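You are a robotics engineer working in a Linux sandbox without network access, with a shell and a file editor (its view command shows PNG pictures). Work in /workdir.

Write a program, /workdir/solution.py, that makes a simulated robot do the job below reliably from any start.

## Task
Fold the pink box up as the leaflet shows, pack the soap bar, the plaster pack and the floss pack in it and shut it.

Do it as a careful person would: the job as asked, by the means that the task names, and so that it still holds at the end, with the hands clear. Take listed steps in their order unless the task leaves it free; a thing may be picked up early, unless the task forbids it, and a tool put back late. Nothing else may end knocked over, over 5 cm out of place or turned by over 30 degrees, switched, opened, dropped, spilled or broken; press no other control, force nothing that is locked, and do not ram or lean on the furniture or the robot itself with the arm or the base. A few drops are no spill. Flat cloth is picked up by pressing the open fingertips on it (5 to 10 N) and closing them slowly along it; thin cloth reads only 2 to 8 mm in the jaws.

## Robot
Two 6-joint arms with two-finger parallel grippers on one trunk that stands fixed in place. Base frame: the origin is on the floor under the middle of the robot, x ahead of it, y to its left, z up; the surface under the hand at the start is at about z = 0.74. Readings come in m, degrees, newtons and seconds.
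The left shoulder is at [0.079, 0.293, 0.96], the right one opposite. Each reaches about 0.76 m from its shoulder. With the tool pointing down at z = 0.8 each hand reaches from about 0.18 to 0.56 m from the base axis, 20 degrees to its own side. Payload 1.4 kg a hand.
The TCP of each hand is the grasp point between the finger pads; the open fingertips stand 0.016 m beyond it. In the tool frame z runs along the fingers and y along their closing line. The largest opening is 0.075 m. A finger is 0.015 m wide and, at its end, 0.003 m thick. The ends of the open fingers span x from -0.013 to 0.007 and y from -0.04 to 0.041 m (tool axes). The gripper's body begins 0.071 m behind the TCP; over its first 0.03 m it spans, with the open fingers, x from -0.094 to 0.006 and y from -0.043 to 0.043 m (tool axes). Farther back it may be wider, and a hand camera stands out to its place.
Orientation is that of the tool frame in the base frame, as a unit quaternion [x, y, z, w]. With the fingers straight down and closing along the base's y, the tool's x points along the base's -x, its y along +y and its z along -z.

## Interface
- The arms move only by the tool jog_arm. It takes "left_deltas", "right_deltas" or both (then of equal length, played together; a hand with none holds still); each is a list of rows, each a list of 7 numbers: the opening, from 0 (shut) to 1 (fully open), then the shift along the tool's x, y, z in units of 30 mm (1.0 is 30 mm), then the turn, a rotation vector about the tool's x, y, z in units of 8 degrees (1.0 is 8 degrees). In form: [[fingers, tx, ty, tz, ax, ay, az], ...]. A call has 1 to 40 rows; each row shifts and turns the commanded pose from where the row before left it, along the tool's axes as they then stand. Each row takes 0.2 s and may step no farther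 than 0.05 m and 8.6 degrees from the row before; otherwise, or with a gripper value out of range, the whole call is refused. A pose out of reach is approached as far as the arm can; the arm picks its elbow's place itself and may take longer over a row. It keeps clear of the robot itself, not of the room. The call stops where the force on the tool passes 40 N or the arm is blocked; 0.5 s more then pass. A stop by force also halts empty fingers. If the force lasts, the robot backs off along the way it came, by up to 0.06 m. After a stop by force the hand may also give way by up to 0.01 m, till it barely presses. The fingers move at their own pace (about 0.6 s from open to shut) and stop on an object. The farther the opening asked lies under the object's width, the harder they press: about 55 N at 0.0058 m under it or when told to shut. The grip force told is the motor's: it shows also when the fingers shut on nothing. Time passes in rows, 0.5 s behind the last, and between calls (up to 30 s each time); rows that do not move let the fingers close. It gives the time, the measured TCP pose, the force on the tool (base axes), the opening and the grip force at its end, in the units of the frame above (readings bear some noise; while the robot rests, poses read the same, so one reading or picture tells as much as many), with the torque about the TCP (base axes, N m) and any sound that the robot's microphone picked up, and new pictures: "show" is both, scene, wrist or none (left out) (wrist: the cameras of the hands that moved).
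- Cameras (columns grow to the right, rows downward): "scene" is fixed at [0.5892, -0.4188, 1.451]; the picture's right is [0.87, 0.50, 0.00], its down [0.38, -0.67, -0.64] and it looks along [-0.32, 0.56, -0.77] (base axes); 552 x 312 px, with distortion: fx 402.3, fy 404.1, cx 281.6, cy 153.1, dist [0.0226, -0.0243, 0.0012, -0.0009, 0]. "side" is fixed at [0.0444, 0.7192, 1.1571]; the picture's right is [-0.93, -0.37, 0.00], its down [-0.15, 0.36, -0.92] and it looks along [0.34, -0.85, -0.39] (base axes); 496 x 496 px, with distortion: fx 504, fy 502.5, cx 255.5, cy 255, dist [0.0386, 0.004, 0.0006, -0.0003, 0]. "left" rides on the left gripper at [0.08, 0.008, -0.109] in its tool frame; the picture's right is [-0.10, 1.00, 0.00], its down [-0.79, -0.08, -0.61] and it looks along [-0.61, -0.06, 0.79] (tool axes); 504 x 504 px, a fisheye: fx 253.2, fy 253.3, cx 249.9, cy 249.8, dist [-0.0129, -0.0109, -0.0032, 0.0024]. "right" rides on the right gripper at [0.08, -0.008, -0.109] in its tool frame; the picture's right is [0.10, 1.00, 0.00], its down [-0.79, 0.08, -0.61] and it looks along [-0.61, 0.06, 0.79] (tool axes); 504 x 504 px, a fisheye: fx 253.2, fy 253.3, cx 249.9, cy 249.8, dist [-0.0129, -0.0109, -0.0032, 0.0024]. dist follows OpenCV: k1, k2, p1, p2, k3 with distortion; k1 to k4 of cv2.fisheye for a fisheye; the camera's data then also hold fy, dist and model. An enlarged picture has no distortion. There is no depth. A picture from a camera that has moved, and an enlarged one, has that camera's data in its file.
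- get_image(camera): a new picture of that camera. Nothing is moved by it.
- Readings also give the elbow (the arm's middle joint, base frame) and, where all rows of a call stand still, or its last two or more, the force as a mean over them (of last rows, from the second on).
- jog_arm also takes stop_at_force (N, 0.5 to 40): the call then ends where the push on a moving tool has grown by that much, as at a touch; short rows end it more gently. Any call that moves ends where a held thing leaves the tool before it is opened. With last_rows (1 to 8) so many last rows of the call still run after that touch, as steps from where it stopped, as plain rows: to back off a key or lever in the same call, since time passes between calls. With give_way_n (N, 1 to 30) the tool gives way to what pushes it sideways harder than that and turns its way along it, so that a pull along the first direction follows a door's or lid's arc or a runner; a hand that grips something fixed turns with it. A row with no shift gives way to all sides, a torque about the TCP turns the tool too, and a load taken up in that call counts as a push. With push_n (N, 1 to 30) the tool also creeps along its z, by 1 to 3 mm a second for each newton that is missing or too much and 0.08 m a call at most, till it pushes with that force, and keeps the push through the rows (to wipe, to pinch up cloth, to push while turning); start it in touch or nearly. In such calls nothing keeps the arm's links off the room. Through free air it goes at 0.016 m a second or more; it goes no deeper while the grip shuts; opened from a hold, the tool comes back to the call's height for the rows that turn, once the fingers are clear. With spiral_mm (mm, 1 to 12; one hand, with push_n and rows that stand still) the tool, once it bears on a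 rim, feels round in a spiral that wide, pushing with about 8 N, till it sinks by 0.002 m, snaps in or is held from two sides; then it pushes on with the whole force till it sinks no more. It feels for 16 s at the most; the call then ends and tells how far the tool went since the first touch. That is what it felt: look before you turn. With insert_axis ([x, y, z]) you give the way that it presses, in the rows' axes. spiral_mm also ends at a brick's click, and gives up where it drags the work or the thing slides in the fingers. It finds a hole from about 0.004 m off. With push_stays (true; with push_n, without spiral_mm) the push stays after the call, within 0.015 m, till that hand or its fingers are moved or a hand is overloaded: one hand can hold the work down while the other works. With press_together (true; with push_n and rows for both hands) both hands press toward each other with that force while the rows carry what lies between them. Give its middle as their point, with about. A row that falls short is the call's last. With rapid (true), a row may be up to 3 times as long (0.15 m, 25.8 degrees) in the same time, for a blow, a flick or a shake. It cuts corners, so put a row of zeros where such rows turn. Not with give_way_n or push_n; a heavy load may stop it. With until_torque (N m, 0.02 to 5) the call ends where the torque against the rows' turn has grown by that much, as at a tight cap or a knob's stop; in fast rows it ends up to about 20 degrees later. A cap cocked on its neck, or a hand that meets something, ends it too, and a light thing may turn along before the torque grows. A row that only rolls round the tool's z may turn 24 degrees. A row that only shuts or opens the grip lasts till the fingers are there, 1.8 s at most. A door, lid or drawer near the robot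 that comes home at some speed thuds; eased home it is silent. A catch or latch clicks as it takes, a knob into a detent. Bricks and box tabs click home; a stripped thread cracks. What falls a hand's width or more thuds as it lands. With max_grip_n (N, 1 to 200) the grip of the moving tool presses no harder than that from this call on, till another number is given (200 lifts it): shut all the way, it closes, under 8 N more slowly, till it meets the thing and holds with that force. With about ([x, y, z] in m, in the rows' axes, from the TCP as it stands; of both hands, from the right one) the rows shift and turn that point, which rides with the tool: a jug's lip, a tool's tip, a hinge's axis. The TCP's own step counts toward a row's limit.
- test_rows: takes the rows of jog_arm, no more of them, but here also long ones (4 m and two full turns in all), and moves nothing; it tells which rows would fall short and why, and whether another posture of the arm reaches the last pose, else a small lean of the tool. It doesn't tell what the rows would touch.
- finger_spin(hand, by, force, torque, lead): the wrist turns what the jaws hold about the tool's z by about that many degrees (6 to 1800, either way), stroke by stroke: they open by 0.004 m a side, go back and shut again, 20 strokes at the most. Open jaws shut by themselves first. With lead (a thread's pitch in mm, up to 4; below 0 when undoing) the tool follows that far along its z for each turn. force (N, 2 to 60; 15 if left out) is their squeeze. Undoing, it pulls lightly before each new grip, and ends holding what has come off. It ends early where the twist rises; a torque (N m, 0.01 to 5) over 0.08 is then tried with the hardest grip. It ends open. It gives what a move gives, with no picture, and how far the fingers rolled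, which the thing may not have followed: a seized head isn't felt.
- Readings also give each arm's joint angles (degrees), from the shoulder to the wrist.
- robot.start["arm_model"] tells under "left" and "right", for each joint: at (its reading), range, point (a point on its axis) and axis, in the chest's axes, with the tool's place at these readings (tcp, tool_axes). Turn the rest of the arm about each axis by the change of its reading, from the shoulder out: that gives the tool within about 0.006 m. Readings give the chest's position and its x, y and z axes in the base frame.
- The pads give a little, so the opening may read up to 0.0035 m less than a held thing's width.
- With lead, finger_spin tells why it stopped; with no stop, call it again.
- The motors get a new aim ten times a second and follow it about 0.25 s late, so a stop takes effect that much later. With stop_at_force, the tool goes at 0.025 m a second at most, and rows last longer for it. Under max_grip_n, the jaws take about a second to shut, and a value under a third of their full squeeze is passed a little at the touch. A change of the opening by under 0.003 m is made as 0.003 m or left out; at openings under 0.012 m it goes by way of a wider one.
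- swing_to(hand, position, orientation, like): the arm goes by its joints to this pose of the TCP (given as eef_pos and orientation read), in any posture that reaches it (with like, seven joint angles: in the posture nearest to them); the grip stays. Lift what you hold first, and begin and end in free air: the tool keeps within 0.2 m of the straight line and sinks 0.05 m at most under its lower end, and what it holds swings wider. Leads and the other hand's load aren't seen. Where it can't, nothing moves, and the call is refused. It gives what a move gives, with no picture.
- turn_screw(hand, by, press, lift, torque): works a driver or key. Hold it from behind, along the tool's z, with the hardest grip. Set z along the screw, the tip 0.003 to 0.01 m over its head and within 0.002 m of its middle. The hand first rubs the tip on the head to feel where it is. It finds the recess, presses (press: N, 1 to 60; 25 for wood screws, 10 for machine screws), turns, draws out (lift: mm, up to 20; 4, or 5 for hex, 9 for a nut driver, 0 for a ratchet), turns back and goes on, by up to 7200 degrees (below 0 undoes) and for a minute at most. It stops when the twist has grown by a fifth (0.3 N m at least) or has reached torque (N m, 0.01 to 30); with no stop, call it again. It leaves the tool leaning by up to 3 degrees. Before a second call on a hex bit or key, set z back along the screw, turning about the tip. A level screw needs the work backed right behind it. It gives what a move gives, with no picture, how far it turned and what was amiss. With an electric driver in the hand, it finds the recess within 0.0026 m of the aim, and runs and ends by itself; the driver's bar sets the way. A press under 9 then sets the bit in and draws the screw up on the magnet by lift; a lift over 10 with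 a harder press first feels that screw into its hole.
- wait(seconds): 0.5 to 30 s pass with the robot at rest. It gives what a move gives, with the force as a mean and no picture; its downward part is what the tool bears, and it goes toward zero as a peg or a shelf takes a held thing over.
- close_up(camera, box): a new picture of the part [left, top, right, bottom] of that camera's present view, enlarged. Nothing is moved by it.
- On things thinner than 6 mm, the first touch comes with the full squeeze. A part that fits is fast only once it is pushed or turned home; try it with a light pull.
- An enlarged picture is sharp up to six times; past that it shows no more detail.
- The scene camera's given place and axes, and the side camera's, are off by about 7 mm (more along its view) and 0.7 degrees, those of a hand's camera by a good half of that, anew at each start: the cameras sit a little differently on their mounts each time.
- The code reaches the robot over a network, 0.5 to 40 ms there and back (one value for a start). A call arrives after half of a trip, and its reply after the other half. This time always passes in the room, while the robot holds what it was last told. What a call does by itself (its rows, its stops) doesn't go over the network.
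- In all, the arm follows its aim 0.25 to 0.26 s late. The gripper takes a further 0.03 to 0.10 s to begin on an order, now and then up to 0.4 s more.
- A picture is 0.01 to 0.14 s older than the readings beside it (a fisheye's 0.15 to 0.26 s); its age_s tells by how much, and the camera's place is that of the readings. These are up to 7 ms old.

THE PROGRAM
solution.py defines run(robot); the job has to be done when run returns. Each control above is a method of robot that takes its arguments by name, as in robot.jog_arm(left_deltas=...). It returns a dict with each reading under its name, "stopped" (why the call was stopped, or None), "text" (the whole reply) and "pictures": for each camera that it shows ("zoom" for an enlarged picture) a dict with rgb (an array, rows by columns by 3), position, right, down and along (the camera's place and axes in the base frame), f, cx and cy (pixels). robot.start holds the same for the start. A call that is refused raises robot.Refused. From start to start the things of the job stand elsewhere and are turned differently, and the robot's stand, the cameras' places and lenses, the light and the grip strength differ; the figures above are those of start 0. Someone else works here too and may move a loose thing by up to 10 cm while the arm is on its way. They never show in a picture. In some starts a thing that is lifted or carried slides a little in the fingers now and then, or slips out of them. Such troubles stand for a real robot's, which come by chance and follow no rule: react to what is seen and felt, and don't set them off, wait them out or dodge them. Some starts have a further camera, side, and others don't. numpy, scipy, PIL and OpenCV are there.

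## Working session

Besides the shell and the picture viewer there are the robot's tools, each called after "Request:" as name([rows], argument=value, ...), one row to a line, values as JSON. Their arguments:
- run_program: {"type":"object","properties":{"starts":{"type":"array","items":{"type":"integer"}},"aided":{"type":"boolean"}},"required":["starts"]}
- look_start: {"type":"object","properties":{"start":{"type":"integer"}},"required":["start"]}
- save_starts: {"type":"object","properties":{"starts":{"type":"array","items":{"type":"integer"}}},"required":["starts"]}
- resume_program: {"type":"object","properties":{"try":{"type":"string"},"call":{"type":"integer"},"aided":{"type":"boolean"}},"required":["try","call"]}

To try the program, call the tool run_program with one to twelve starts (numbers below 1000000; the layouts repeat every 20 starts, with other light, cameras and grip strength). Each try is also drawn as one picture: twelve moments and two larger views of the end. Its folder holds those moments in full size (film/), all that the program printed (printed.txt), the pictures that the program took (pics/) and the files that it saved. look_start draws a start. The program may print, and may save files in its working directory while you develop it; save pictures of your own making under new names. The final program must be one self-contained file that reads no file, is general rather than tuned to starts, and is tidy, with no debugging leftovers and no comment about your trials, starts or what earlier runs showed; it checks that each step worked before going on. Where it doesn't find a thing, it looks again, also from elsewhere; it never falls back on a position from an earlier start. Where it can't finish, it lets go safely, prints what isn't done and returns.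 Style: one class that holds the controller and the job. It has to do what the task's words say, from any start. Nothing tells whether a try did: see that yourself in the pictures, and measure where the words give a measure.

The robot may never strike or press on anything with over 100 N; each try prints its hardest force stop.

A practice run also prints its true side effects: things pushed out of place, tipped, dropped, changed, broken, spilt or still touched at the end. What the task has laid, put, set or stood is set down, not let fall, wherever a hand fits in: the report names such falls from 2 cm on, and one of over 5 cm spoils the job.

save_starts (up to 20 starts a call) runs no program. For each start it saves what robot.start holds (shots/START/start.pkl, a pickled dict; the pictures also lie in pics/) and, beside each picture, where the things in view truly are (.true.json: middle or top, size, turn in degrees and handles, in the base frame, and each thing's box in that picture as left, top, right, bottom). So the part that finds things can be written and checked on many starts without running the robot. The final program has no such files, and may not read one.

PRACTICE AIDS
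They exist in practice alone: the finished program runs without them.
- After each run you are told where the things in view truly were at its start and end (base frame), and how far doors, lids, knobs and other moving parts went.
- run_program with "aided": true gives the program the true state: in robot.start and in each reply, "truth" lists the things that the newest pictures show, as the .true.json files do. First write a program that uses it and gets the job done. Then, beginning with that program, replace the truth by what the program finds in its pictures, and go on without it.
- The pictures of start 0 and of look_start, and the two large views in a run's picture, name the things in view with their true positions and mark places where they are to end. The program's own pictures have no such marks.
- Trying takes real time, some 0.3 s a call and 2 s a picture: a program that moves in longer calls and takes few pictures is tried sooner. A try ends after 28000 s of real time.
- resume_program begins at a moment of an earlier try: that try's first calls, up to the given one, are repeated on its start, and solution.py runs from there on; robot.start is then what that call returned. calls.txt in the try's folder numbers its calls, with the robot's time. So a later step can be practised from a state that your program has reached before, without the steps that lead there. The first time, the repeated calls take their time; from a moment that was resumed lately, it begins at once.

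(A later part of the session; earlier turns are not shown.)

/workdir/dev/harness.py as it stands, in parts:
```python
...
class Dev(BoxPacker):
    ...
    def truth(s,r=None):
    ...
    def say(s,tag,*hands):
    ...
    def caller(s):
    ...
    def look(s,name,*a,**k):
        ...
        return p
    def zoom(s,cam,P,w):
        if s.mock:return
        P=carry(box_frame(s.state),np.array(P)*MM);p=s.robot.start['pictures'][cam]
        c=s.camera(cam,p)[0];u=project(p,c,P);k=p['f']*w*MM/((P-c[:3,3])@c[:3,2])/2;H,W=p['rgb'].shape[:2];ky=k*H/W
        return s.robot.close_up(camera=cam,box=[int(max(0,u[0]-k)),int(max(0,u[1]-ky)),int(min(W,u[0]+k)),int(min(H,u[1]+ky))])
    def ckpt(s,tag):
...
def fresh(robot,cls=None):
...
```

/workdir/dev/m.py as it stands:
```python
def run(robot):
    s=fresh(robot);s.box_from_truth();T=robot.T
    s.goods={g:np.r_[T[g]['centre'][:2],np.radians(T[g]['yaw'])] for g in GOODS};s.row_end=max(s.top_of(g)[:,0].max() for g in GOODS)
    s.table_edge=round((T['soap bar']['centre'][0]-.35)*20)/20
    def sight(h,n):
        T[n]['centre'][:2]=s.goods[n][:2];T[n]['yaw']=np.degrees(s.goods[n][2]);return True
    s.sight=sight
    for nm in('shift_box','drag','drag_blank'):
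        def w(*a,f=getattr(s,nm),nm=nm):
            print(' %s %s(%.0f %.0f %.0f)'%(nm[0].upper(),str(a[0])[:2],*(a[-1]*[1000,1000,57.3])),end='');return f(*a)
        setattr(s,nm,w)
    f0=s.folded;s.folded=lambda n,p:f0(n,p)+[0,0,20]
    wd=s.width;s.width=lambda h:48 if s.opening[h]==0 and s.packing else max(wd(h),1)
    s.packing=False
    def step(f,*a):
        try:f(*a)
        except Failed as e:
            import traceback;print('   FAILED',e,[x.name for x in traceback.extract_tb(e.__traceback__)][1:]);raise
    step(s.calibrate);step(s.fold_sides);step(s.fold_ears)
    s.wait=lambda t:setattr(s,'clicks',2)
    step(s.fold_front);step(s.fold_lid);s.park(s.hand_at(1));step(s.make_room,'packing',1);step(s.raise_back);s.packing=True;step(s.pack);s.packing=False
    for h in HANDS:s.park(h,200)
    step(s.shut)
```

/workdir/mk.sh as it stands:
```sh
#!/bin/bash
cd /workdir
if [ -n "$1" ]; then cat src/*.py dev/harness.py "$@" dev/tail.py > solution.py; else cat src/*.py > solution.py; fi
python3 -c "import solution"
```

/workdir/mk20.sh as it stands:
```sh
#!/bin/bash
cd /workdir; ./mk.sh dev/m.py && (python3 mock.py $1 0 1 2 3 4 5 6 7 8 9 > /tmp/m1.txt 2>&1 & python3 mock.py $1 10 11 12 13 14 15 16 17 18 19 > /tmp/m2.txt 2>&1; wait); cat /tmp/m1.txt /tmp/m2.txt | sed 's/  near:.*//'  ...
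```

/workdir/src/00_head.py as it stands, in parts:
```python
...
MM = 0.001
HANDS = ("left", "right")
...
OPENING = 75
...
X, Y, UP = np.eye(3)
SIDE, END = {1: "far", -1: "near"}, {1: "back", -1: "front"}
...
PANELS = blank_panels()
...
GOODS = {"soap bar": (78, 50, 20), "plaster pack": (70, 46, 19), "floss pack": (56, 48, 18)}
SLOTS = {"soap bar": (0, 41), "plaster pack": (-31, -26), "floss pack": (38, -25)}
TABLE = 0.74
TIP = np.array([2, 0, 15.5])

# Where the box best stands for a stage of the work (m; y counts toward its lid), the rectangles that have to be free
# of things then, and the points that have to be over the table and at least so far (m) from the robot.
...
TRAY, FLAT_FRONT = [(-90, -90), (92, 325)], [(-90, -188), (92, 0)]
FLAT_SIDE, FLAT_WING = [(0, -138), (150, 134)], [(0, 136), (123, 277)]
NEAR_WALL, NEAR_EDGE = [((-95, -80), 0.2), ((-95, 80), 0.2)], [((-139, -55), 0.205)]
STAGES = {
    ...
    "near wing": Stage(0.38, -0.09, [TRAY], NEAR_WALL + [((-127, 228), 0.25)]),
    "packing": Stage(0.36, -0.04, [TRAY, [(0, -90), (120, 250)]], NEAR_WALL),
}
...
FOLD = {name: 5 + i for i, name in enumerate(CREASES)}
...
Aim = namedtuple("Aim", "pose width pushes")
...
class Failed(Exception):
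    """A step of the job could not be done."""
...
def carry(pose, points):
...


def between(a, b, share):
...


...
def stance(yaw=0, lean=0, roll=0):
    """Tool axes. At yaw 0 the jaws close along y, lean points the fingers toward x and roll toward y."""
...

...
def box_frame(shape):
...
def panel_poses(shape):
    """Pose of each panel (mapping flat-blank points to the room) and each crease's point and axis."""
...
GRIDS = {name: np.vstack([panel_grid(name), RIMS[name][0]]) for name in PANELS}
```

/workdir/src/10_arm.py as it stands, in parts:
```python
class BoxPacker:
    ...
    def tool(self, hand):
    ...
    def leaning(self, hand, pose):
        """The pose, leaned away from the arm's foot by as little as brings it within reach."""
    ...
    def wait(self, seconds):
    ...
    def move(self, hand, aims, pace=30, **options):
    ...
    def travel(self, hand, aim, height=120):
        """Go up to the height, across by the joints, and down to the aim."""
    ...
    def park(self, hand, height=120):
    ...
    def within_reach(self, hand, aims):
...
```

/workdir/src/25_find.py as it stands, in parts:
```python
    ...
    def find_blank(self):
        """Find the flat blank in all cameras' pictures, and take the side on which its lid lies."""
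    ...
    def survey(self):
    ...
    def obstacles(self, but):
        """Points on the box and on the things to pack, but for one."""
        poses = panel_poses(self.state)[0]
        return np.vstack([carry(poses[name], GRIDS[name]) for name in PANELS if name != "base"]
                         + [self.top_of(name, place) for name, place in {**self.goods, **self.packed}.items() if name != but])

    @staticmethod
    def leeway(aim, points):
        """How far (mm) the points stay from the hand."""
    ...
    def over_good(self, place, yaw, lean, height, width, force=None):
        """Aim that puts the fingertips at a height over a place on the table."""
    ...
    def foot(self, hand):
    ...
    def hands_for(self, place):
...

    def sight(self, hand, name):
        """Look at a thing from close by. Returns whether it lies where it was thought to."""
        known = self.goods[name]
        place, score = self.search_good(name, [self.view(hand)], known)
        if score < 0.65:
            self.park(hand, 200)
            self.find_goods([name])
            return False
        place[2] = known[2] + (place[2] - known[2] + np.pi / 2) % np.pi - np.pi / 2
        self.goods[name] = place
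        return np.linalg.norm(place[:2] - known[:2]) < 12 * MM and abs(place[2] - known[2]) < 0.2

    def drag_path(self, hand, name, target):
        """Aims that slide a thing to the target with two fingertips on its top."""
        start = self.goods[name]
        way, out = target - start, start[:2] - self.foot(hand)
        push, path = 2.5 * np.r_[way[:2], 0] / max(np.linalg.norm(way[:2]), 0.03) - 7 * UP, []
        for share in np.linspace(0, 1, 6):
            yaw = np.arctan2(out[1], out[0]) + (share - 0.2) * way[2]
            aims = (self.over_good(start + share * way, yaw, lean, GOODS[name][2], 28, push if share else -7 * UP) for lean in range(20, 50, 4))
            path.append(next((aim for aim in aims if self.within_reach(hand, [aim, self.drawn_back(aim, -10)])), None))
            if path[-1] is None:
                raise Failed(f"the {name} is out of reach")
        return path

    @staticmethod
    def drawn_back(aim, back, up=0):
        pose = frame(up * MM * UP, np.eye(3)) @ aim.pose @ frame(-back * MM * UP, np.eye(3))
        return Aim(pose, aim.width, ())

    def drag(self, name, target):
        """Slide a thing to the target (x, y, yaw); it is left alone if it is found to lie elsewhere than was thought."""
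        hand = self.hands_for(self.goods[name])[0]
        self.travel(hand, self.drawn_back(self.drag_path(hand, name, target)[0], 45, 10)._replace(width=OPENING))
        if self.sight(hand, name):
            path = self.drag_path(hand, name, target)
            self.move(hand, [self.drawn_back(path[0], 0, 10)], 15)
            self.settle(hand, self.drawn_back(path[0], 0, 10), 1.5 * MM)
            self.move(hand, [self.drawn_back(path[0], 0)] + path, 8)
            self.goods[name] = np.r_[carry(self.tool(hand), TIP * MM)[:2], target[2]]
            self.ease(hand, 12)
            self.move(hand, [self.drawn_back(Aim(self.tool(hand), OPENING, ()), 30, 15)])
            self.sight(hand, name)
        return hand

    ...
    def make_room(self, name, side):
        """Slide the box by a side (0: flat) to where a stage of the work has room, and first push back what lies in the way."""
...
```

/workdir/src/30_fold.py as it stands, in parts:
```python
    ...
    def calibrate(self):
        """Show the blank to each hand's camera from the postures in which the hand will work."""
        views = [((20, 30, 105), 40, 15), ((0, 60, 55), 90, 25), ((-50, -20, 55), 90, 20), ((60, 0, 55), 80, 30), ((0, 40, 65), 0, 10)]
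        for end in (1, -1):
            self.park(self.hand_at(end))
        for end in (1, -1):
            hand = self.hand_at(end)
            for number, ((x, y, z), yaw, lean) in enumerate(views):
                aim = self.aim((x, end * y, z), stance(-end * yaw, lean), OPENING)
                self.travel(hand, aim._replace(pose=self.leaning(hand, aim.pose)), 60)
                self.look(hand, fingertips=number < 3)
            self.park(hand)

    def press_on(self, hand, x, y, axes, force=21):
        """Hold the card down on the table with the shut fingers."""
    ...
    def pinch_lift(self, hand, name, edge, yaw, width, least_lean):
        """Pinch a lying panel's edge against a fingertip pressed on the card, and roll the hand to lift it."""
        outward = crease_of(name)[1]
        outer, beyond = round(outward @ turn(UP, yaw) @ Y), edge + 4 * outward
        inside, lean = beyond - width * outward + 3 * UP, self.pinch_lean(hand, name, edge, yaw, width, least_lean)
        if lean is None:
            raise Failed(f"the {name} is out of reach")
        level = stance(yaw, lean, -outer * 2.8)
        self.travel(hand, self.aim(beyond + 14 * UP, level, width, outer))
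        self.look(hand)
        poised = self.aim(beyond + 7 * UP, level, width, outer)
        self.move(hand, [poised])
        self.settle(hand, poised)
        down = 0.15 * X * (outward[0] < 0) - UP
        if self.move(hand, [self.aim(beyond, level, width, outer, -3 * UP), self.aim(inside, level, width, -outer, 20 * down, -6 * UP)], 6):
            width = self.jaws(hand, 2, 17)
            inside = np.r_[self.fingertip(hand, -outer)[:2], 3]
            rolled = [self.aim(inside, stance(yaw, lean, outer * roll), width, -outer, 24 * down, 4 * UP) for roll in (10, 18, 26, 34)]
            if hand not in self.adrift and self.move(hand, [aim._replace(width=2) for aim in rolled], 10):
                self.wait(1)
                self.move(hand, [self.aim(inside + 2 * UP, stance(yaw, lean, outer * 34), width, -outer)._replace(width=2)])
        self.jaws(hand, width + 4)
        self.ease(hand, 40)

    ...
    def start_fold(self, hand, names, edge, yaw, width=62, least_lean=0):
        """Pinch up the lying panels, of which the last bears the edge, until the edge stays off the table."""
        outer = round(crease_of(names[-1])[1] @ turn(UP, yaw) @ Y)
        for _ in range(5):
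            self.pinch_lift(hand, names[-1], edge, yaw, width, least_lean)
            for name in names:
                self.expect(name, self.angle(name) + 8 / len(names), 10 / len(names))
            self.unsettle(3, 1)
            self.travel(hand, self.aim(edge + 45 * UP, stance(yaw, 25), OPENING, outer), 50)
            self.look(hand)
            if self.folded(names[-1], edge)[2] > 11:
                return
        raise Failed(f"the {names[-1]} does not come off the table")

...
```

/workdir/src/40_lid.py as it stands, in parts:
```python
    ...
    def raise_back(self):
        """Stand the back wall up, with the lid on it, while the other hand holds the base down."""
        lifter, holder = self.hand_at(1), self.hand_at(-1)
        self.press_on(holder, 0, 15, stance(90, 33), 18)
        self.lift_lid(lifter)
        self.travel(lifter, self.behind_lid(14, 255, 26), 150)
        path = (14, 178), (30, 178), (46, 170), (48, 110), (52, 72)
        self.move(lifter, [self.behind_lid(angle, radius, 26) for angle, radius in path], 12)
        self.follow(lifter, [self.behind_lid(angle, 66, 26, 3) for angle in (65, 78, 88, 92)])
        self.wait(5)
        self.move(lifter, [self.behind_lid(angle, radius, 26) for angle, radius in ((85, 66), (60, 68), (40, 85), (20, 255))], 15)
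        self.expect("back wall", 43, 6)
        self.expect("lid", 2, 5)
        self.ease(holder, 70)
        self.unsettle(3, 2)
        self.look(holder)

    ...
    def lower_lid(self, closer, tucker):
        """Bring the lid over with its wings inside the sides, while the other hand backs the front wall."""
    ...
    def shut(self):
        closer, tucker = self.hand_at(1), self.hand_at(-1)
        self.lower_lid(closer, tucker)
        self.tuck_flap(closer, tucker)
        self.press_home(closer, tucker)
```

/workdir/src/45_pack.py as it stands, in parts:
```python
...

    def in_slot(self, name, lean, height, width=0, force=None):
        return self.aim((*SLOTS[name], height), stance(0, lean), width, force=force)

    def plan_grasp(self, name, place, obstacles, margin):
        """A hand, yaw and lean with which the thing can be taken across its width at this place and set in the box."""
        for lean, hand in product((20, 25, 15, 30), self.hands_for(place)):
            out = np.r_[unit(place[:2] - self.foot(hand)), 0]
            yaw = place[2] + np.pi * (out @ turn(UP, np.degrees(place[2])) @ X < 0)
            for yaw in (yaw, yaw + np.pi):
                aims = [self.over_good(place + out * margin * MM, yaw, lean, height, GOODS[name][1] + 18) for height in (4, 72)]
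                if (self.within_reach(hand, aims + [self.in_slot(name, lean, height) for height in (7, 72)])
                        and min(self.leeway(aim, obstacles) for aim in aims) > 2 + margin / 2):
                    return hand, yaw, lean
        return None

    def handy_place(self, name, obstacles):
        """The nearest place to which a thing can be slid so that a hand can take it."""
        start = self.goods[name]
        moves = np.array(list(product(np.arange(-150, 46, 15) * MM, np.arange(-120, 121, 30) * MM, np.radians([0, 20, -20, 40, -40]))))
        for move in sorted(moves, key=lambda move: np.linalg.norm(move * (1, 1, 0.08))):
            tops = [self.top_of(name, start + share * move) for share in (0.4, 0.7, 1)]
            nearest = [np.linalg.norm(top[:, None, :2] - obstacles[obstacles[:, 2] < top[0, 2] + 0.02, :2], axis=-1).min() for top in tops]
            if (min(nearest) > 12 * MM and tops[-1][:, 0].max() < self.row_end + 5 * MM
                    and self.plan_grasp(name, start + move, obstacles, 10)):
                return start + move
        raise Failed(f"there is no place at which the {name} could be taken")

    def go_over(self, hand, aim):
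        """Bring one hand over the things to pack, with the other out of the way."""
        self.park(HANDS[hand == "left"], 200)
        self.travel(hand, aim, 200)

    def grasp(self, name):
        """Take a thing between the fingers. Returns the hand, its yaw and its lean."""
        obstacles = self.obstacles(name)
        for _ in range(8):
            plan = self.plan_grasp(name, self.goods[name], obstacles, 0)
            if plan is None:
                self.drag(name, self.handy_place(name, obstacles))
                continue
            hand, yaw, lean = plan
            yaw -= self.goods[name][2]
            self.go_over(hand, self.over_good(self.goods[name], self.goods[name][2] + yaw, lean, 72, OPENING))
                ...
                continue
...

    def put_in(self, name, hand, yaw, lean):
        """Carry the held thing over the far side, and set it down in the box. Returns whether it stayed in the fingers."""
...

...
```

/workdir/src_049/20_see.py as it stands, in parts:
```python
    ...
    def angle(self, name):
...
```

```bash
cd /workdir && python3 - <<'EOF'
p='src/00_head.py';s=open(p).read()
s=s.replace('''TIP = np.array([2, 0, 15.5])
''','''TIP = np.array([2, 0, 15.5])
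ROBOT_PLATE = np.array(list(product([0.15, 0.17], np.arange(-0.45, 0.45, 0.015), [0.8, 0.83, 0.853])))
''')
s=s.replace("NEAR_WALL, NEAR_EDGE = [((-95, -80), 0.2), ((-95, 80), 0.2)], [((-139, -55), 0.205)]","NEAR_WALL, NEAR_EDGE = [((-95, -80), 0.2), ((-95, 80), 0.2)], [((-139, -55), 0.212)]")
s=s.replace('''[TRAY, [(0, -90), (120, 250)]], NEAR_WALL),''','''[TRAY, [(0, -90), (115, 250)]], NEAR_WALL + [((0, 0), 0.34), ((0, 300), 0.335)]),''')
s=s.replace('"plaster pack": (-31, -26), "floss pack": (38, -25)','"plaster pack": (-30, -26), "floss pack": (39, -25)')
open(p,'w').write(s)

p='src/30_fold.py';s=open(p).read()
s=s.replace("self.aim(edge + 45 * UP, stance(yaw, 25), OPENING, outer), 50)","self.aim(edge + 55 * UP, stance(yaw, 22), OPENING, outer), 50)")
open(p,'w').write(s)

p='src/25_find.py';s=open(p).read()
s=s.replace('''        """Points on the box and on the things to pack, but for one."""
        poses = panel_poses(self.state)[0]
        return np.vstack([carry(poses[name], GRIDS[name]) for name in PANELS if name != "base"]''','''        """Points on the robot's plate, on the box and on the things to pack, but for one."""
        poses = panel_poses(self.state)[0]
        return np.vstack([ROBOT_PLATE] + [carry(poses[name], GRIDS[name]) for name in PANELS if name != "base"]''')
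a=s.index('    def drag_path');b=s.index('    @staticmethod\n    def drawn_back')
s=s[:a]+'''    def drag_path(self, hand, name, target):
        """Aims that slide a thing to the target with two fingertips on its top."""
        start, obstacles = self.goods[name], self.obstacles(name)
        way, out = target - start, start[:2] - self.foot(hand)
        push = 2.5 * np.r_[way[:2], 0] / max(np.linalg.norm(way[:2]), 0.03)

        def step(share, aside):
            yaw = np.arctan2(out[1], out[0]) + aside + (share - 0.2) * way[2]
            for lean in range(20, 48, 3):
                aim = self.over_good(start + share * way, yaw, lean, GOODS[name][2], 28, push * (share > 0) - 7 * UP)
                if self.within_reach(hand, [aim, self.drawn_back(aim, -10)]):
                    return aim if min(self.leeway(self.drawn_back(aim, 0, up), obstacles) for up in (0, 50, 100)) > 4 else None
            return None

        for aside in np.radians([0, 20, -20, 40, -40, 60, -60]):
            path = [step(share, aside) for share in np.linspace(0, 1, 6)]
            if None not in path:
                return path
        raise Failed(f"the {name} is out of reach")

'''+s[b:]
s=s.replace('''        self.travel(hand, self.drawn_back(self.drag_path(hand, name, target)[0], 45, 10)._replace(width=OPENING))''','''        self.go_over(hand, self.drawn_back(self.drag_path(hand, name, target)[0], 35, 25)._replace(width=OPENING))''')
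s=s.replace("self.drawn_back(Aim(self.tool(hand), OPENING, ()), 30, 15)","self.drawn_back(Aim(self.tool(hand), OPENING, ()), 30, 20)")
s=s.replace('''    def sight(self''','''    def go_over(self, hand, aim):
        """Bring one hand over the things to pack, with the other out of the way."""
        height = 200 if self.angle("back wall") > 10 else 120
        self.park(HANDS[hand == "left"], height)
        self.travel(hand, aim, height)

    def sight(self''')
open(p,'w').write(s)

p='src/45_pack.py';s=open(p).read()
a=s.index('    def go_over');b=s.index('    def grasp(')
s=s[:a]+'''    def bring_within_reach(self):
        """Slide those things nearer that could not be taken where they lie once the lid is up."""
        for name in sorted(self.goods, key=lambda name: abs(self.goods[name][1] - self.state[1])):
            for _ in range(3):
                lying, self.state[FOLD["back wall"]] = self.state[FOLD["back wall"]], np.radians(45)
                obstacles, self.state[FOLD["back wall"]] = self.obstacles(name), lying
                if self.plan_grasp(name, self.goods[name], obstacles, 5) is None:
                    self.drag(name, self.handy_place(name, obstacles))

'''+s[b:]
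s=s.replace("obstacles, 10)):","obstacles, 15)):")
s=s.replace("product((20, 25, 15, 30), self.hands_for(place))","product((20, 15, 25, 30), self.hands_for(place))")
s=s.replace('''    def in_slot(self, name, lean, height, width=0, force=None):
        return self.aim((*SLOTS[name], height), stance(0, lean), width, force=force)
''','''    def in_slot(self, name, lean, height, force=None):
        """Aim over a thing's place in the box; the hand leans less than it is asked to where its camera needs the room."""
        while lean > 8 and self.leeway(self.aim((*SLOTS[name], 7), stance(0, lean)), ROBOT_PLATE) < 15:
            lean -= 4
        return self.aim((*SLOTS[name], height), stance(0, lean), force=force)
''')
a=s.index('    def put_in');b=s.index('            self.look(hand)\n            over')
s=s[:a]+'''    def carry_path(self, name, hand, yaw, lean):
        """The lowest way from where a thing is held to over its place in the box that keeps the hand off the lid."""
        place, box, obstacles = self.goods[name], box_frame(self.state), self.obstacles(name)
        turned = (np.arctan2(box[1, 0], box[0, 0]) - yaw + np.pi) % (2 * np.pi) - np.pi
        paths = []
        for height, level, share in product((72, 95), (40, 10), (0.2, 0, 0.4)):
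            beside = place[:2] - max(box[:2, 1] @ (place[:2] - box[:2, 3]) - level * MM, 0) * box[:2, 1]
            lifted = self.over_good(place, yaw, lean, 72, 0), self.over_good(beside, yaw + share * turned, lean, height, 0)
            poses = [self.leaning(hand, aim.pose) for aim in lifted] + [self.in_slot(name, lean, 72).pose]
            room = min(self.leeway(Aim(between(a, b, part), 50, ()), obstacles) for a, b in zip(poses, poses[1:]) for part in np.linspace(0.1, 1, 10))
            paths.append((min(room, 10), [Aim(pose, 0, ()) for pose in poses]))
        return max(paths, key=lambda path: path[0])[1]

    def put_in(self, name, hand, yaw, lean):
        """Carry the held thing over the far side, and set it down in the box. Returns whether it stayed in the fingers."""
        width = self.width(hand)
        if self.move(hand, self.carry_path(name, hand, yaw, lean), 20) and self.width(hand) > width - 6:
'''+s[b:]
open(p,'w').write(s)
p='dev/m.py';s=open(p).read()
s=s.replace("step(s.raise_back);","step(s.bring_within_reach);[s.park(h) for h in HANDS];step(s.raise_back);")
open(p,'w').write(s)
EOF
cat > near.sh <<'EOF'
grep -h "near:\|^start" /tmp/m1.txt /tmp/m2.txt | sed 's/.*near: t=[0-9]* //' | awk '/^start/{st=$2;next} {v=$NF; $NF=""; k=$0; if(!(k in m)||v<m[k])m[k]=v; c[k]++; w[k]=w[k]","st} END{for(k in m)print k, m[k], (c[k]>6?"x"c[k]:w[k])}' | sort | grep -v "^$" | grep -v "^bear\|^jaws: \(far\|near\) front\|^lock_front\|^lower_lid: \(far\|near\|lid\|flap\)\|^raise_back: \(far\|near\|lid\|flap\)\|^roll_front\|^tuck_flap: far\|^drag: [a-z]* [a-z]* / [a-z]*tip" | awk '!/hands/ || $(NF-1)<12'
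EOF
chmod +x near.sh; ./mk20.sh; ./near.sh
```

```text
0 D so(506 173 87) S 1(355 -30 4) S 1(335 -90 4) S 1(360 -75 -4) S 1(345 -25 0) mock time 570
1 D fl(504 -157 -81) S 1(350 30 176) S 1(340 90 174) S 1(340 60 188) S 1(335 40 180) mock time 579
2 D fl(505 -121 -79) S 1(365 -30 0) S 1(345 -90 2) S 1(370 -90 -2) S 1(345 -40 0) mock time 579
3 D pl(494 -45 -83) D fl(495 -157 -116) S 1(350 -30 2) S 1(335 -90 4) S 1(360 -60 -4) S 1(340 -40 0) mock time 581
4 D [ (435 -30 4) S -1(395 -30 0) S 1(395 -90 0) S 1(405 -90 -6) S 1(395 -40 0) D pl(571 -60 -110) D fl(616 -140 -128) D so(592 114 -66) mock time 606
5 S 1(365 -30 0) S 1(360 -90 0) S 1(380 -90 0) S 1(360 -40 0) mock time 557
6 D fl(499 -120 -66) S 1(350 -30 4) S 1(345 -120 2) S 1(365 -75 -2) S 1(340 -40 0) mock time 581
7 D fl(491 -178 -124) S 1(345 -45 4) S 1(335 -75 6) S 1(350 -60 -6) S 1(340 -40 0) mock time 577
8 D fl(576 -118 55) S -1(365 -30 0) S 1(360 -90 0) S 1(380 -90 0) S 1(360 -40 0) D pl(559 36 -73) D so(570 198 -83) mock time 593
9 S -1(365 -30 0) S 1(360 -90 0) S 1(380 -90 0) S 1(360 -40 0) D fl(577 -64 -113) D pl(566 64 -76) D so(587 194 -78) mock time 588
10 S 1(365 -30 0) S 1(360 -90 0) S 1(380 -90 0) S 1(360 -40 0) D so(549 44 -82) mock time 573
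11 D [ (435 -30 4) S -1(395 -30 0) S 1(395 -90 0) S 1(405 -90 -6) S 1(395 -40 0) D pl(601 -80 -130) D so(605 125 -55) mock time 596
12 S 1(350 -30 2) D pl(501 58 -95) S 1(345 -90 6) S 1(370 -75 -2) S 1(340 -40 0) mock time 568
13 S -1(395 -30 0) S 1(395 -90 0) S 1(405 -90 -6) S 1(395 -40 0) D so(575 48 -61) D fl(603 -139 -119) D pl(644 194 2) mock time 601
14 S 1(355 -30 0) S 1(350 -75 0) S 1(345 -75 -8) S 1(340 -40 0) mock time 560
15 S -1(395 -30 0) S 1(395 -90 0) S 1(405 -90 -6) S 1(395 -40 0) D pl(595 -111 -117) D so(604 101 -52) mock time 586
16 D fl(505 -211 -110) S 1(365 -30 0) S 1(360 -90 0) S 1(380 -90 0) S 1(360 -40 0) D so(552 71 -88) mock time 584
17 D fl(496 -231 -68) S 1(350 -30 2) S 1(340 -75 2) S 1(360 -75 -4) S 1(345 -40 2) mock time 572
18 S 1(365 -30 0) S 1(360 -90 0) S 1(380 -90 0) S 1(360 -40 0) D pl(526 4 -99) mock time 568
19 S 1(350 -30 6) S 1(340 -90 2) S 1(375 -120 0) S 1(350 -40 2) mock time 564
calibrate: hands / rightroot1-arm  4 ,2
calibrate: plate / rightmid1  -4 ,6,7
calibrate: plate / rightroot1  6 ,3
fold_ear: plate / leftbody  7 ,19
grasp: far wing / leftcam  1 ,13
grip_wall: plaster pack / lefttip1  0 ,12
grip_wall: plaster pack / righttip-1  0 ,1
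grip_wall: soap bar / lefttip1  3 ,2
jaws: plaster pack / lefttip1  0 ,12
jaws: plaster pack / righttip-1  0 ,1
jaws: soap bar / lefttip1  3 ,2
overfold: hands / leftroot-1  11 ,0,3,6,12,14
overfold: hands / leftroot1  11 x13
overfold: hands / rightroot-1  11 ,1
overfold: hands / rightroot1-arm  9 ,10
overfold: plaster pack / righttip-1  2 ,17
overfold: plate / rightroot1  6 ,7
pinch_lift: far front ear / leftmid-1  1 ,1
pinch_lift: far front ear / rightmid1  1 x19
pinch_lift: plate / rightroot1  5 ,7
put_in: far wing / leftcam  -0 ,13
put_in: inner wall / rightroot-1  2 ,4
put_in: wall top / rightroot-1  2 ,4
```

```bash
cd /workdir && python3 - <<'EOF'
p='src/30_fold.py';s=open(p).read()
s=s.replace('''                aim = self.aim((x, end * y, z), stance(-end * yaw, lean), OPENING)
                self.travel(hand, aim._replace(pose=self.leaning(hand, aim.pose)), 60)
''','''                aims = [self.aim((x + out, end * y, z), stance(-end * yaw, lean), OPENING) for out in range(0, 100, 10)]
                aim = next((aim for aim in aims if self.leeway(aim, ROBOT_PLATE) > 20), aims[-1])
                self.travel(hand, aim._replace(pose=self.leaning(hand, aim.pose)), 60)
''')
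open(p,'w').write(s)
p='src/40_lid.py';s=open(p).read()
s=s.replace('''        self.press_on(holder, 0, 15, stance(90, 33), 18)
''','''        self.park(lifter)
        self.press_on(holder, 0, 15, stance(90, 33), 18)
''')
s=s.replace('''        self.lower_lid(closer, tucker)
''','''        self.park(closer, 200)
        self.lower_lid(closer, tucker)
''')
open(p,'w').write(s)
p='dev/harness.py';s=open(p).read()
s=s.replace('''    def zoom(s''','''    def goods_err(s,names):
        t=s.truth();o=[]
        for g in names:
            p={**s.goods,**s.packed}[g]
            if g in t:o.append('%s(%.0f %.0f %.0f) true(%.0f %.0f %.0f %.0f t%d)'%(g[:4],p[0]*1000,p[1]*1000,np.degrees(p[2]),*np.array(t[g]['centre'])*1000,t[g]['yaw'],t[g]['tilt']))
        return ' '.join(o)
    def search_good(s,name,*a,**k):
        r=super().search_good(name,*a,**k);s.score=r[1];return r
    def sight(s,hand,name):
        r=super().sight(hand,name);print('   sight #%d %s %s sc%.2f %s'%(s.robot.n,s.caller(),r,s.score,s.goods_err([name])));return r
    def view(s,name):
        v=super().view(name);pickle.dump(dict(v=tuple(v),state=s.state,goods=s.goods,T=s.truth()),open('view_%03d.pkl'%s.robot.n,'wb'));return v
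    def shift_box(s,side,place):
        print('   shift to',place*[1000,1000,57.3]);r=super().shift_box(side,place);s.say('shifted');return r
    def drag(s,name,target):
        print('   drag',name,'to',target*[1000,1000,57.3]);return super().drag(name,target)
    def zoom(s''')
open(p,'w').write(s)
EOF
cat > dev/full.py <<'EOF'
def stages(s):
    def first():
        s.find_blank();s.calibrate();s.survey();print('edge %.0f'%(s.table_edge*1000),s.goods_err(GOODS))
    def room():
        s.make_room('packing',1);s.bring_within_reach()
    def end():
        s.shut()
        for h in HANDS:s.park(h)
        s.wait(5);s.look('scene');print(s.goods_err(GOODS))
    return [('cal',first),('sides',s.fold_sides),('ears',s.fold_ears),('front',s.fold_front),('lid',s.fold_lid),('room',room),('back',s.raise_back),('packed',s.pack),('end',end)]
def go(s,after=None,until=None):
    L=stages(s);names=[n for n,_ in L]
    for n,f in L[names.index(after)+1 if after else 0:]:
        try:f()
        except Failed:
            import traceback;s.say('at fail');print([x.name for x in traceback.extract_tb(__import__('sys').exc_info()[2])][1:]);raise
        s.ckpt(n)
        if n==until:break
EOF
cat > dev/a1.py <<'EOF'
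def run(robot):
    s=fresh(robot);s.truth(robot.start);go(s)
EOF
./mk.sh dev/full.py dev/a1.py
```

```text
(no output)
```

Request:
run_program(starts=[3,4,5,9], aided=true)

```text
start 3: the program ran to its end; ended at 820 s after 490 calls; force stops 0; side effects: none; picture: runs/051_start3/film.png
truly, at the start (base frame, m): pink box middle [0.285, 0.048, 0.741], turned -9.0 degrees; soap bar middle [0.502, 0.144, 0.75], turned -87.0 degrees; pink box inside top [0.286, 0.05, 0.743], turned -9.0 degrees; plaster pack middle [0.475, -0.045, 0.749], turned -83.0 degrees; floss pack middle [0.43, -0.157, 0.749], turned -116.0 degrees; pink box right lid wing middle [0.418, 0.24, 0.741], turned to 0.0 degrees (shut 90.0, open 0.0); pink box right back ear middle [0.411, 0.135, 0.741], turned to 0.0 degrees (shut 90.0, open 0.0); pink box back wall middle [0.302, 0.153, 0.741], turned to -0.0 degrees (shut 90.0, open 0.0); pink box lid middle [0.318, 0.253, 0.741], turned to 0.0 degrees (shut 90.0, open 0.0); pink box right front ear middle [0.378, -0.075, 0.741], turned to -0.0 degrees (shut 90.0, open 0.0); pink box inner wall middle [0.26, -0.111, 0.741], turned to 0.0 degrees (shut 90.0, open 0.0); pink box wall top middle [0.264, -0.084, 0.741], turned to -0.0 degrees (shut 90.0, open 0.0); pink box front wall middle [0.269, -0.057, 0.741], turned to -0.0 degrees (shut 90.0, open 0.0); pink box right side middle [0.395, 0.031, 0.741], turned to 0.0 degrees (shut 90.0, open 0.0); pink box lid flap middle [0.333, 0.348, 0.741], turned to 0.0 degrees (shut 90.0, open 0.0); pink box left lid wing middle [0.218, 0.272, 0.741], turned to 0.0 degrees (shut 90.0, open 0.0)
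truly, at the end (base frame, m): pink box middle [0.344, -0.046, 0.741], turned 1.0 degrees; soap bar middle [0.503, 0.144, 0.75], turned -88.0 degrees; pink box inside top [0.344, -0.044, 0.743], turned 1.0 degrees; plaster pack middle [0.316, -0.075, 0.752], turned -180.0 degrees; floss pack middle [0.389, -0.074, 0.752], turned -177.0 degrees; pink box wall top middle [0.345, -0.124, 0.791], turned to 80.8 degrees (shut 90.0, open 0.0); pink box inner wall middle [0.345, -0.12, 0.767], turned to 98.3 degrees (shut 90.0, open 0.0); pink box right front ear middle [0.403, -0.123, 0.766], turned to 89.6 degrees (shut 90.0, open 0.0); pink box front wall middle [0.345, -0.128, 0.766], turned to 89.5 degrees (shut 90.0, open 0.0); pink box right side middle [0.43, -0.044, 0.766], turned to 89.6 degrees (shut 90.0, open 0.0); pink box left front ear middle [0.287, -0.125, 0.767], turned to 89.6 degrees (shut 90.0, open 0.0); pink box right back ear middle [0.402, 0.033, 0.766], turned to 90.1 degrees (shut 90.0, open 0.0); pink box left side middle [0.257, -0.047, 0.766], turned to 88.7 degrees (shut 90.0, open 0.0); pink box back wall middle [0.342, 0.055, 0.758], turned to 40.9 degrees (shut 90.0, open 0.0); pink box left back ear middle [0.283, 0.031, 0.767], turned to 90.1 degrees (shut 90.0, open 0.0); pink box lid flap middle [0.34, 0.184, 0.893], turned to 62.0 degrees (shut 90.0, open 0.0)
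truly, parts that move: pink box right lid wing turns from 90 (shut) to 0 (open) degrees: 0 at the start, 0 to 159.8 on the way, 93.6 at the end; pink box right back ear turns from 90 (shut) to 0 (open) degrees: 0 at the start, -0.3 to 167.2 on the way, 90.1 at the end; pink box back wall turns from 90 (shut) to 0 (open) degrees: -0 at the start, -1.5 to 90.5 on the way, 40.9 at the end; pink box lid turns from 90 (shut) to 0 (open) degrees: 0 at the start, -0.3 to 11.6 on the way, 0.2 at the end; pink box right front ear turns from 90 (shut) to 0 (open) degrees: -0 at the start, -0.3 to 165.6 on the way, 89.6 at the end; pink box inner wall turns from 90 (shut) to 0 (open) degrees: 0 at the start, -0.2 to 124.3 on the way, 98.3 at the end; pink box wall top turns from 90 (shut) to 0 (open) degrees: -0 at the start, -0 to 81 on the way, 80.8 at the end; pink box front wall turns from 90 (shut) to 0 (open) degrees: -0 at the start, -0.1 to 91.1 on the way, 89.5 at the end

start 4: the program ran to its end; ended at 117 s after 62 calls; force stops 0; side effects: postbox left side is still touched; picture: runs/051_start4/film.png
truly, at the start (base frame, m): pink box middle [0.481, -0.008, 0.741], turned 10.0 degrees; soap bar middle [0.652, 0.114, 0.75], turned -86.0 degrees; pink box inside top [0.48, -0.007, 0.743], turned 10.0 degrees; plaster pack middle [0.661, 0.0, 0.749], turned -90.0 degrees; floss pack middle [0.661, -0.11, 0.749], turned -88.0 degrees; pink box left front ear middle [0.389, -0.133, 0.741], turned to -0.0 degrees (shut 90.0, open 0.0); pink box left side middle [0.371, -0.027, 0.741], turned to 0.0 degrees (shut 90.0, open 0.0); pink box front wall middle [0.499, -0.113, 0.741], turned to -0.0 degrees (shut 90.0, open 0.0); pink box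 left back ear middle [0.354, 0.077, 0.741], turned to 0.0 degrees (shut 90.0, open 0.0); pink box wall top middle [0.503, -0.141, 0.741], turned to -0.0 degrees (shut 90.0, open 0.0); pink box inner wall middle [0.508, -0.168, 0.741], turned to 0.0 degrees (shut 90.0, open 0.0); pink box left lid wing middle [0.346, 0.182, 0.741], turned to 0.0 degrees (shut 90.0, open 0.0); pink box back wall middle [0.463, 0.096, 0.741], turned to -0.0 degrees (shut 90.0, open 0.0); pink box lid middle [0.446, 0.196, 0.741], turned to 0.0 degrees (shut 90.0, open 0.0); pink box right front ear middle [0.608, -0.096, 0.741], turned to -0.0 degrees (shut 90.0, open 0.0); pink box right side middle [0.59, 0.01, 0.741], turned to 0.0 degrees (shut 90.0, open 0.0)
truly, at the end (base frame, m): pink box middle [0.449, -0.027, 0.742], turned 5.0 degrees; soap bar middle [0.652, 0.114, 0.75], turned -86.0 degrees; pink box inside top [0.448, -0.025, 0.743], turned 5.0 degrees; plaster pack middle [0.661, 0.0, 0.749], turned -90.0 degrees; floss pack middle [0.661, -0.11, 0.749], turned -88.0 degrees; pink box left front ear middle [0.347, -0.143, 0.746], turned to 0.0 degrees (shut 90.0, open 0.0); pink box left side middle [0.338, -0.036, 0.746], turned to 10.8 degrees (shut 90.0, open 0.0); pink box front wall middle [0.457, -0.133, 0.742], turned to 0.0 degrees (shut 90.0, open 0.0); pink box wall top middle [0.46, -0.16, 0.742], turned to 0.0 degrees (shut 90.0, open 0.0); pink box inner wall middle [0.462, -0.188, 0.742], turned to -0.0 degrees (shut 90.0, open 0.0); pink box left back ear middle [0.33, 0.069, 0.746], turned to 0.0 degrees (shut 90.0, open 0.0); pink box back wall middle [0.44, 0.079, 0.742], turned to -0.0 degrees (shut 90.0, open 0.0); pink box right front ear middle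 [0.568, -0.125, 0.742], turned to 0.0 degrees (shut 90.0, open 0.0); pink box right side middle [0.559, -0.017, 0.742], turned to 0.0 degrees (shut 90.0, open 0.0); pink box left lid wing middle [0.331, 0.175, 0.742], turned to 0.0 degrees (shut 90.0, open 0.0); pink box right back ear middle [0.55, 0.088, 0.742], turned to 0.0 degrees (shut 90.0, open 0.0)
truly, parts that move: pink box left front ear turns from 90 (shut) to 0 (open) degrees: -0 at the start, -0 to -0 on the way, 0 at the end; pink box left side turns from 90 (shut) to 0 (open) degrees: 0 at the start, 0 to 36.7 on the way, 10.8 at the end; pink box front wall turns from 90 (shut) to 0 (open) degrees: -0 at the start, -0 to -0 on the way, 0 at the end; pink box left back ear turns from 90 (shut) to 0 (open) degrees: 0 at the start, 0 to 0 on the way, 0 at the end; pink box wall top turns from 90 (shut) to 0 (open) degrees: -0 at the start, -0 to -0 on the way, 0 at the end; pink box inner wall turns from 90 (shut) to 0 (open) degrees: 0 at the start, 0 to 0 on the way, -0 at the end; pink box left lid wing turns from 90 (shut) to 0 (open) degrees: 0 at the start, 0 to 0 on the way, 0 at the end; pink box back wall turns from 90 (shut) to 0 (open) degrees: -0 at the start, -0 to -0 on the way, -0 at the end

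start 5: the program ran to its end; ended at 662 s after 365 calls; force stops 13, the hardest at 43 N; side effects: none; picture: runs/051_start5/film.png
truly, at the start (base frame, m): pink box middle [0.329, -0.015, 0.741], turned 7.0 degrees; soap bar middle [0.549, 0.208, 0.75], turned 98.0 degrees; pink box inside top [0.329, -0.014, 0.743], turned 7.0 degrees; plaster pack middle [0.529, 0.059, 0.749], turned -75.0 degrees; floss pack middle [0.548, -0.097, 0.749], turned -102.0 degrees; pink box front wall middle [0.342, -0.121, 0.741], turned to -0.0 degrees (shut 90.0, open 0.0); pink box wall top middle [0.345, -0.149, 0.741], turned to -0.0 degrees (shut 90.0, open 0.0); pink box inner wall middle [0.349, -0.176, 0.741], turned to 0.0 degrees (shut 90.0, open 0.0); pink box left front ear middle [0.232, -0.136, 0.741], turned to -0.0 degrees (shut 90.0, open 0.0); pink box left side middle [0.219, -0.029, 0.741], turned to 0.0 degrees (shut 90.0, open 0.0); pink box right front ear middle [0.452, -0.109, 0.741], turned to -0.0 degrees (shut 90.0, open 0.0); pink box right side middle [0.439, -0.002, 0.741], turned to 0.0 degrees (shut 90.0, open 0.0); pink box back wall middle [0.316, 0.09, 0.741], turned to -0.0 degrees (shut 90.0, open 0.0); pink box lid middle [0.304, 0.19, 0.741], turned to 0.0 degrees (shut 90.0, open 0.0); pink box left back ear middle [0.206, 0.076, 0.741], turned to 0.0 degrees (shut 90.0, open 0.0); pink box left lid wing middle [0.203, 0.181, 0.741], turned to 0.0 degrees (shut 90.0, open 0.0)
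truly, at the end (base frame, m): pink box middle [0.513, -0.068, 0.755], turned 16.0 degrees; soap bar middle [0.566, 0.209, 0.75], turned 99.0 degrees; pink box inside top [0.512, -0.066, 0.757], turned 16.0 degrees; plaster pack middle [0.557, 0.05, 0.749], turned -77.0 degrees; floss pack middle [0.582, -0.089, 0.749], turned -89.0 degrees; pink box left side middle [0.41, -0.096, 0.759], turned to 40.2 degrees (shut 90.0, open 0.0); pink box left back ear middle [0.404, -0.017, 0.781], turned to 89.9 degrees (shut 90.0, open 0.0); pink box left front ear middle [0.447, -0.167, 0.784], turned to 90.9 degrees (shut 90.0, open 0.0); pink box left lid wing middle [0.359, 0.107, 0.744], turned to 1.9 degrees (shut 90.0, open 0.0); pink box inner wall middle [0.533, -0.168, 0.82], turned to 63.8 degrees (shut 90.0, open 0.0); pink box front wall middle [0.537, -0.161, 0.775], turned to 51.1 degrees (shut 90.0, open 0.0); pink box lid middle [0.456, 0.132, 0.755], turned to 0.6 degrees (shut 90.0, open 0.0); pink box wall top middle [0.539, -0.178, 0.797], turned to 7.5 degrees (shut 90.0, open 0.0); pink box back wall middle [0.484, 0.035, 0.754], turned to 0.5 degrees (shut 90.0, open 0.0); pink box lid flap middle [0.43, 0.225, 0.756], turned to -0.0 degrees (shut 90.0, open 0.0); pink box right front ear middle [0.592, -0.124, 0.795], turned to 94.1 degrees (shut 90.0, open 0.0)
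truly, parts that move: pink box front wall turns from 90 (shut) to 0 (open) degrees: -0 at the start, -1.4 to 92.1 on the way, 51.1 at the end; pink box wall top turns from 90 (shut) to 0 (open) degrees: -0 at the start, -1 to 21.3 on the way, 7.5 at the end; pink box inner wall turns from 90 (shut) to 0 (open) degrees: 0 at the start, -0.2 to 111.6 on the way, 63.8 at the end; pink box left front ear turns from 90 (shut) to 0 (open) degrees: -0 at the start, -0.5 to 165.6 on the way, 90.9 at the end; pink box left side turns from 90 (shut) to 0 (open) degrees: 0 at the start, 0 to 134.4 on the way, 40.2 at the end; pink box right front ear turns from 90 (shut) to 0 (open) degrees: -0 at the start, -0 to 165.4 on the way, 94.1 at the end; pink box right side turns from 90 (shut) to 0 (open) degrees: 0 at the start, 0 to 130 on the way, 82.9 at the end; pink box back wall turns from 90 (shut) to 0 (open) degrees: -0 at the start, -0.3 to 6.6 on the way, 0.5 at the end

start 9: the program ran to its end; ended at 932 s after 557 calls; force stops 0; side effects: none; picture: runs/051_start9/film.png
truly, at the start (base frame, m): pink box middle [0.413, -0.05, 0.741], turned 0.0 degrees; soap bar middle [0.602, 0.194, 0.75], turned -98.0 degrees; pink box inside top [0.413, -0.048, 0.743], turned 0.0 degrees; plaster pack middle [0.596, 0.064, 0.749], turned -96.0 degrees; floss pack middle [0.607, -0.034, 0.749], turned -93.0 degrees; pink box left lid wing middle [0.312, 0.16, 0.741], turned to 0.0 degrees (shut 90.0, open 0.0); pink box left side middle [0.302, -0.05, 0.741], turned to 0.0 degrees (shut 90.0, open 0.0); pink box lid middle [0.413, 0.157, 0.741], turned to 0.0 degrees (shut 90.0, open 0.0); pink box left front ear middle [0.302, -0.158, 0.741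], turned to -0.0 degrees (shut 90.0, open 0.0); pink box lid flap middle [0.412, 0.254, 0.741], turned to 0.0 degrees (shut 90.0, open 0.0); pink box front wall middle [0.413, -0.156, 0.741], turned to -0.0 degrees (shut 90.0, open 0.0); pink box back wall middle [0.413, 0.056, 0.741], turned to -0.0 degrees (shut 90.0, open 0.0); pink box left back ear middle [0.302, 0.056, 0.741], turned to 0.0 degrees (shut 90.0, open 0.0); pink box wall top middle [0.413, -0.184, 0.741], turned to -0.0 degrees (shut 90.0, open 0.0); pink box inner wall middle [0.413, -0.212, 0.741], turned to 0.0 degrees (shut 90.0, open 0.0); pink box right lid wing middle [0.513, 0.161, 0.741], turned to 0.0 degrees (shut 90.0, open 0.0)
truly, at the end (base frame, m): pink box middle [0.36, -0.049, 0.741], turned -1.0 degrees; soap bar middle [0.356, -0.004, 0.753], turned -2.0 degrees; pink box inside top [0.36, -0.048, 0.743], turned -1.0 degrees; plaster pack middle [0.334, -0.074, 0.752], turned 1.0 degrees; floss pack middle [0.399, -0.08, 0.752], turned 180.0 degrees; thread guard middle [0.337, -0.387, 0.762], turned 0.0 degrees; thread guard middle [0.337, -0.473, 0.762], turned 0.0 degrees; guard board middle [0.38, -0.43, 0.752], turned -90.0 degrees; thread guard middle [0.423, -0.387, 0.756], turned 0.0 degrees; thread guard middle [0.423, -0.473, 0.756], turned 0.0 degrees; pink box wall top middle [0.359, -0.128, 0.791], turned to 82.4 degrees (shut 90.0, open 0.0); pink box left front ear middle [0.301, -0.127, 0.766], turned to 89.6 degrees (shut 90.0, open 0.0); pink box front wall middle [0.359, -0.131, 0.766], turned to 89.5 degrees (shut 90.0, open 0.0); pink box inner wall middle [0.359, -0.124, 0.767], turned to 96.7 degrees (shut 90.0, open 0.0); pink box lid flap middle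 [0.359, -0.12, 0.764], turned to 85.2 degrees (shut 90.0, open 0.0); spare wheel middle [0.54, -0.37, 0.752], turned 0.0 degrees
truly, parts that move: pink box left lid wing turns from 90 (shut) to 0 (open) degrees: 0 at the start, 0 to 157.6 on the way, 92 at the end; pink box left side turns from 90 (shut) to 0 (open) degrees: 0 at the start, 0 to 134.6 on the way, 89.7 at the end; pink box lid turns from 90 (shut) to 0 (open) degrees: 0 at the start, -0.5 to 94.6 on the way, 94.6 at the end; pink box left front ear turns from 90 (shut) to 0 (open) degrees: -0 at the start, -0.8 to 165.3 on the way, 89.6 at the end; pink box lid flap turns from 90 (shut) to 0 (open) degrees: 0 at the start, 0 to 109.3 on the way, 85.2 at the end; pink box front wall turns from 90 (shut) to 0 (open) degrees: -0 at the start, -0.1 to 91.1 on the way, 89.5 at the end; pink box back wall turns from 90 (shut) to 0 (open) degrees: -0 at the start, -1.5 to 90.7 on the way, 87.9 at the end; pink box left back ear turns from 90 (shut) to 0 (open) degrees: 0 at the start, -0.8 to 163.2 on the way, 90.1 at the end
```

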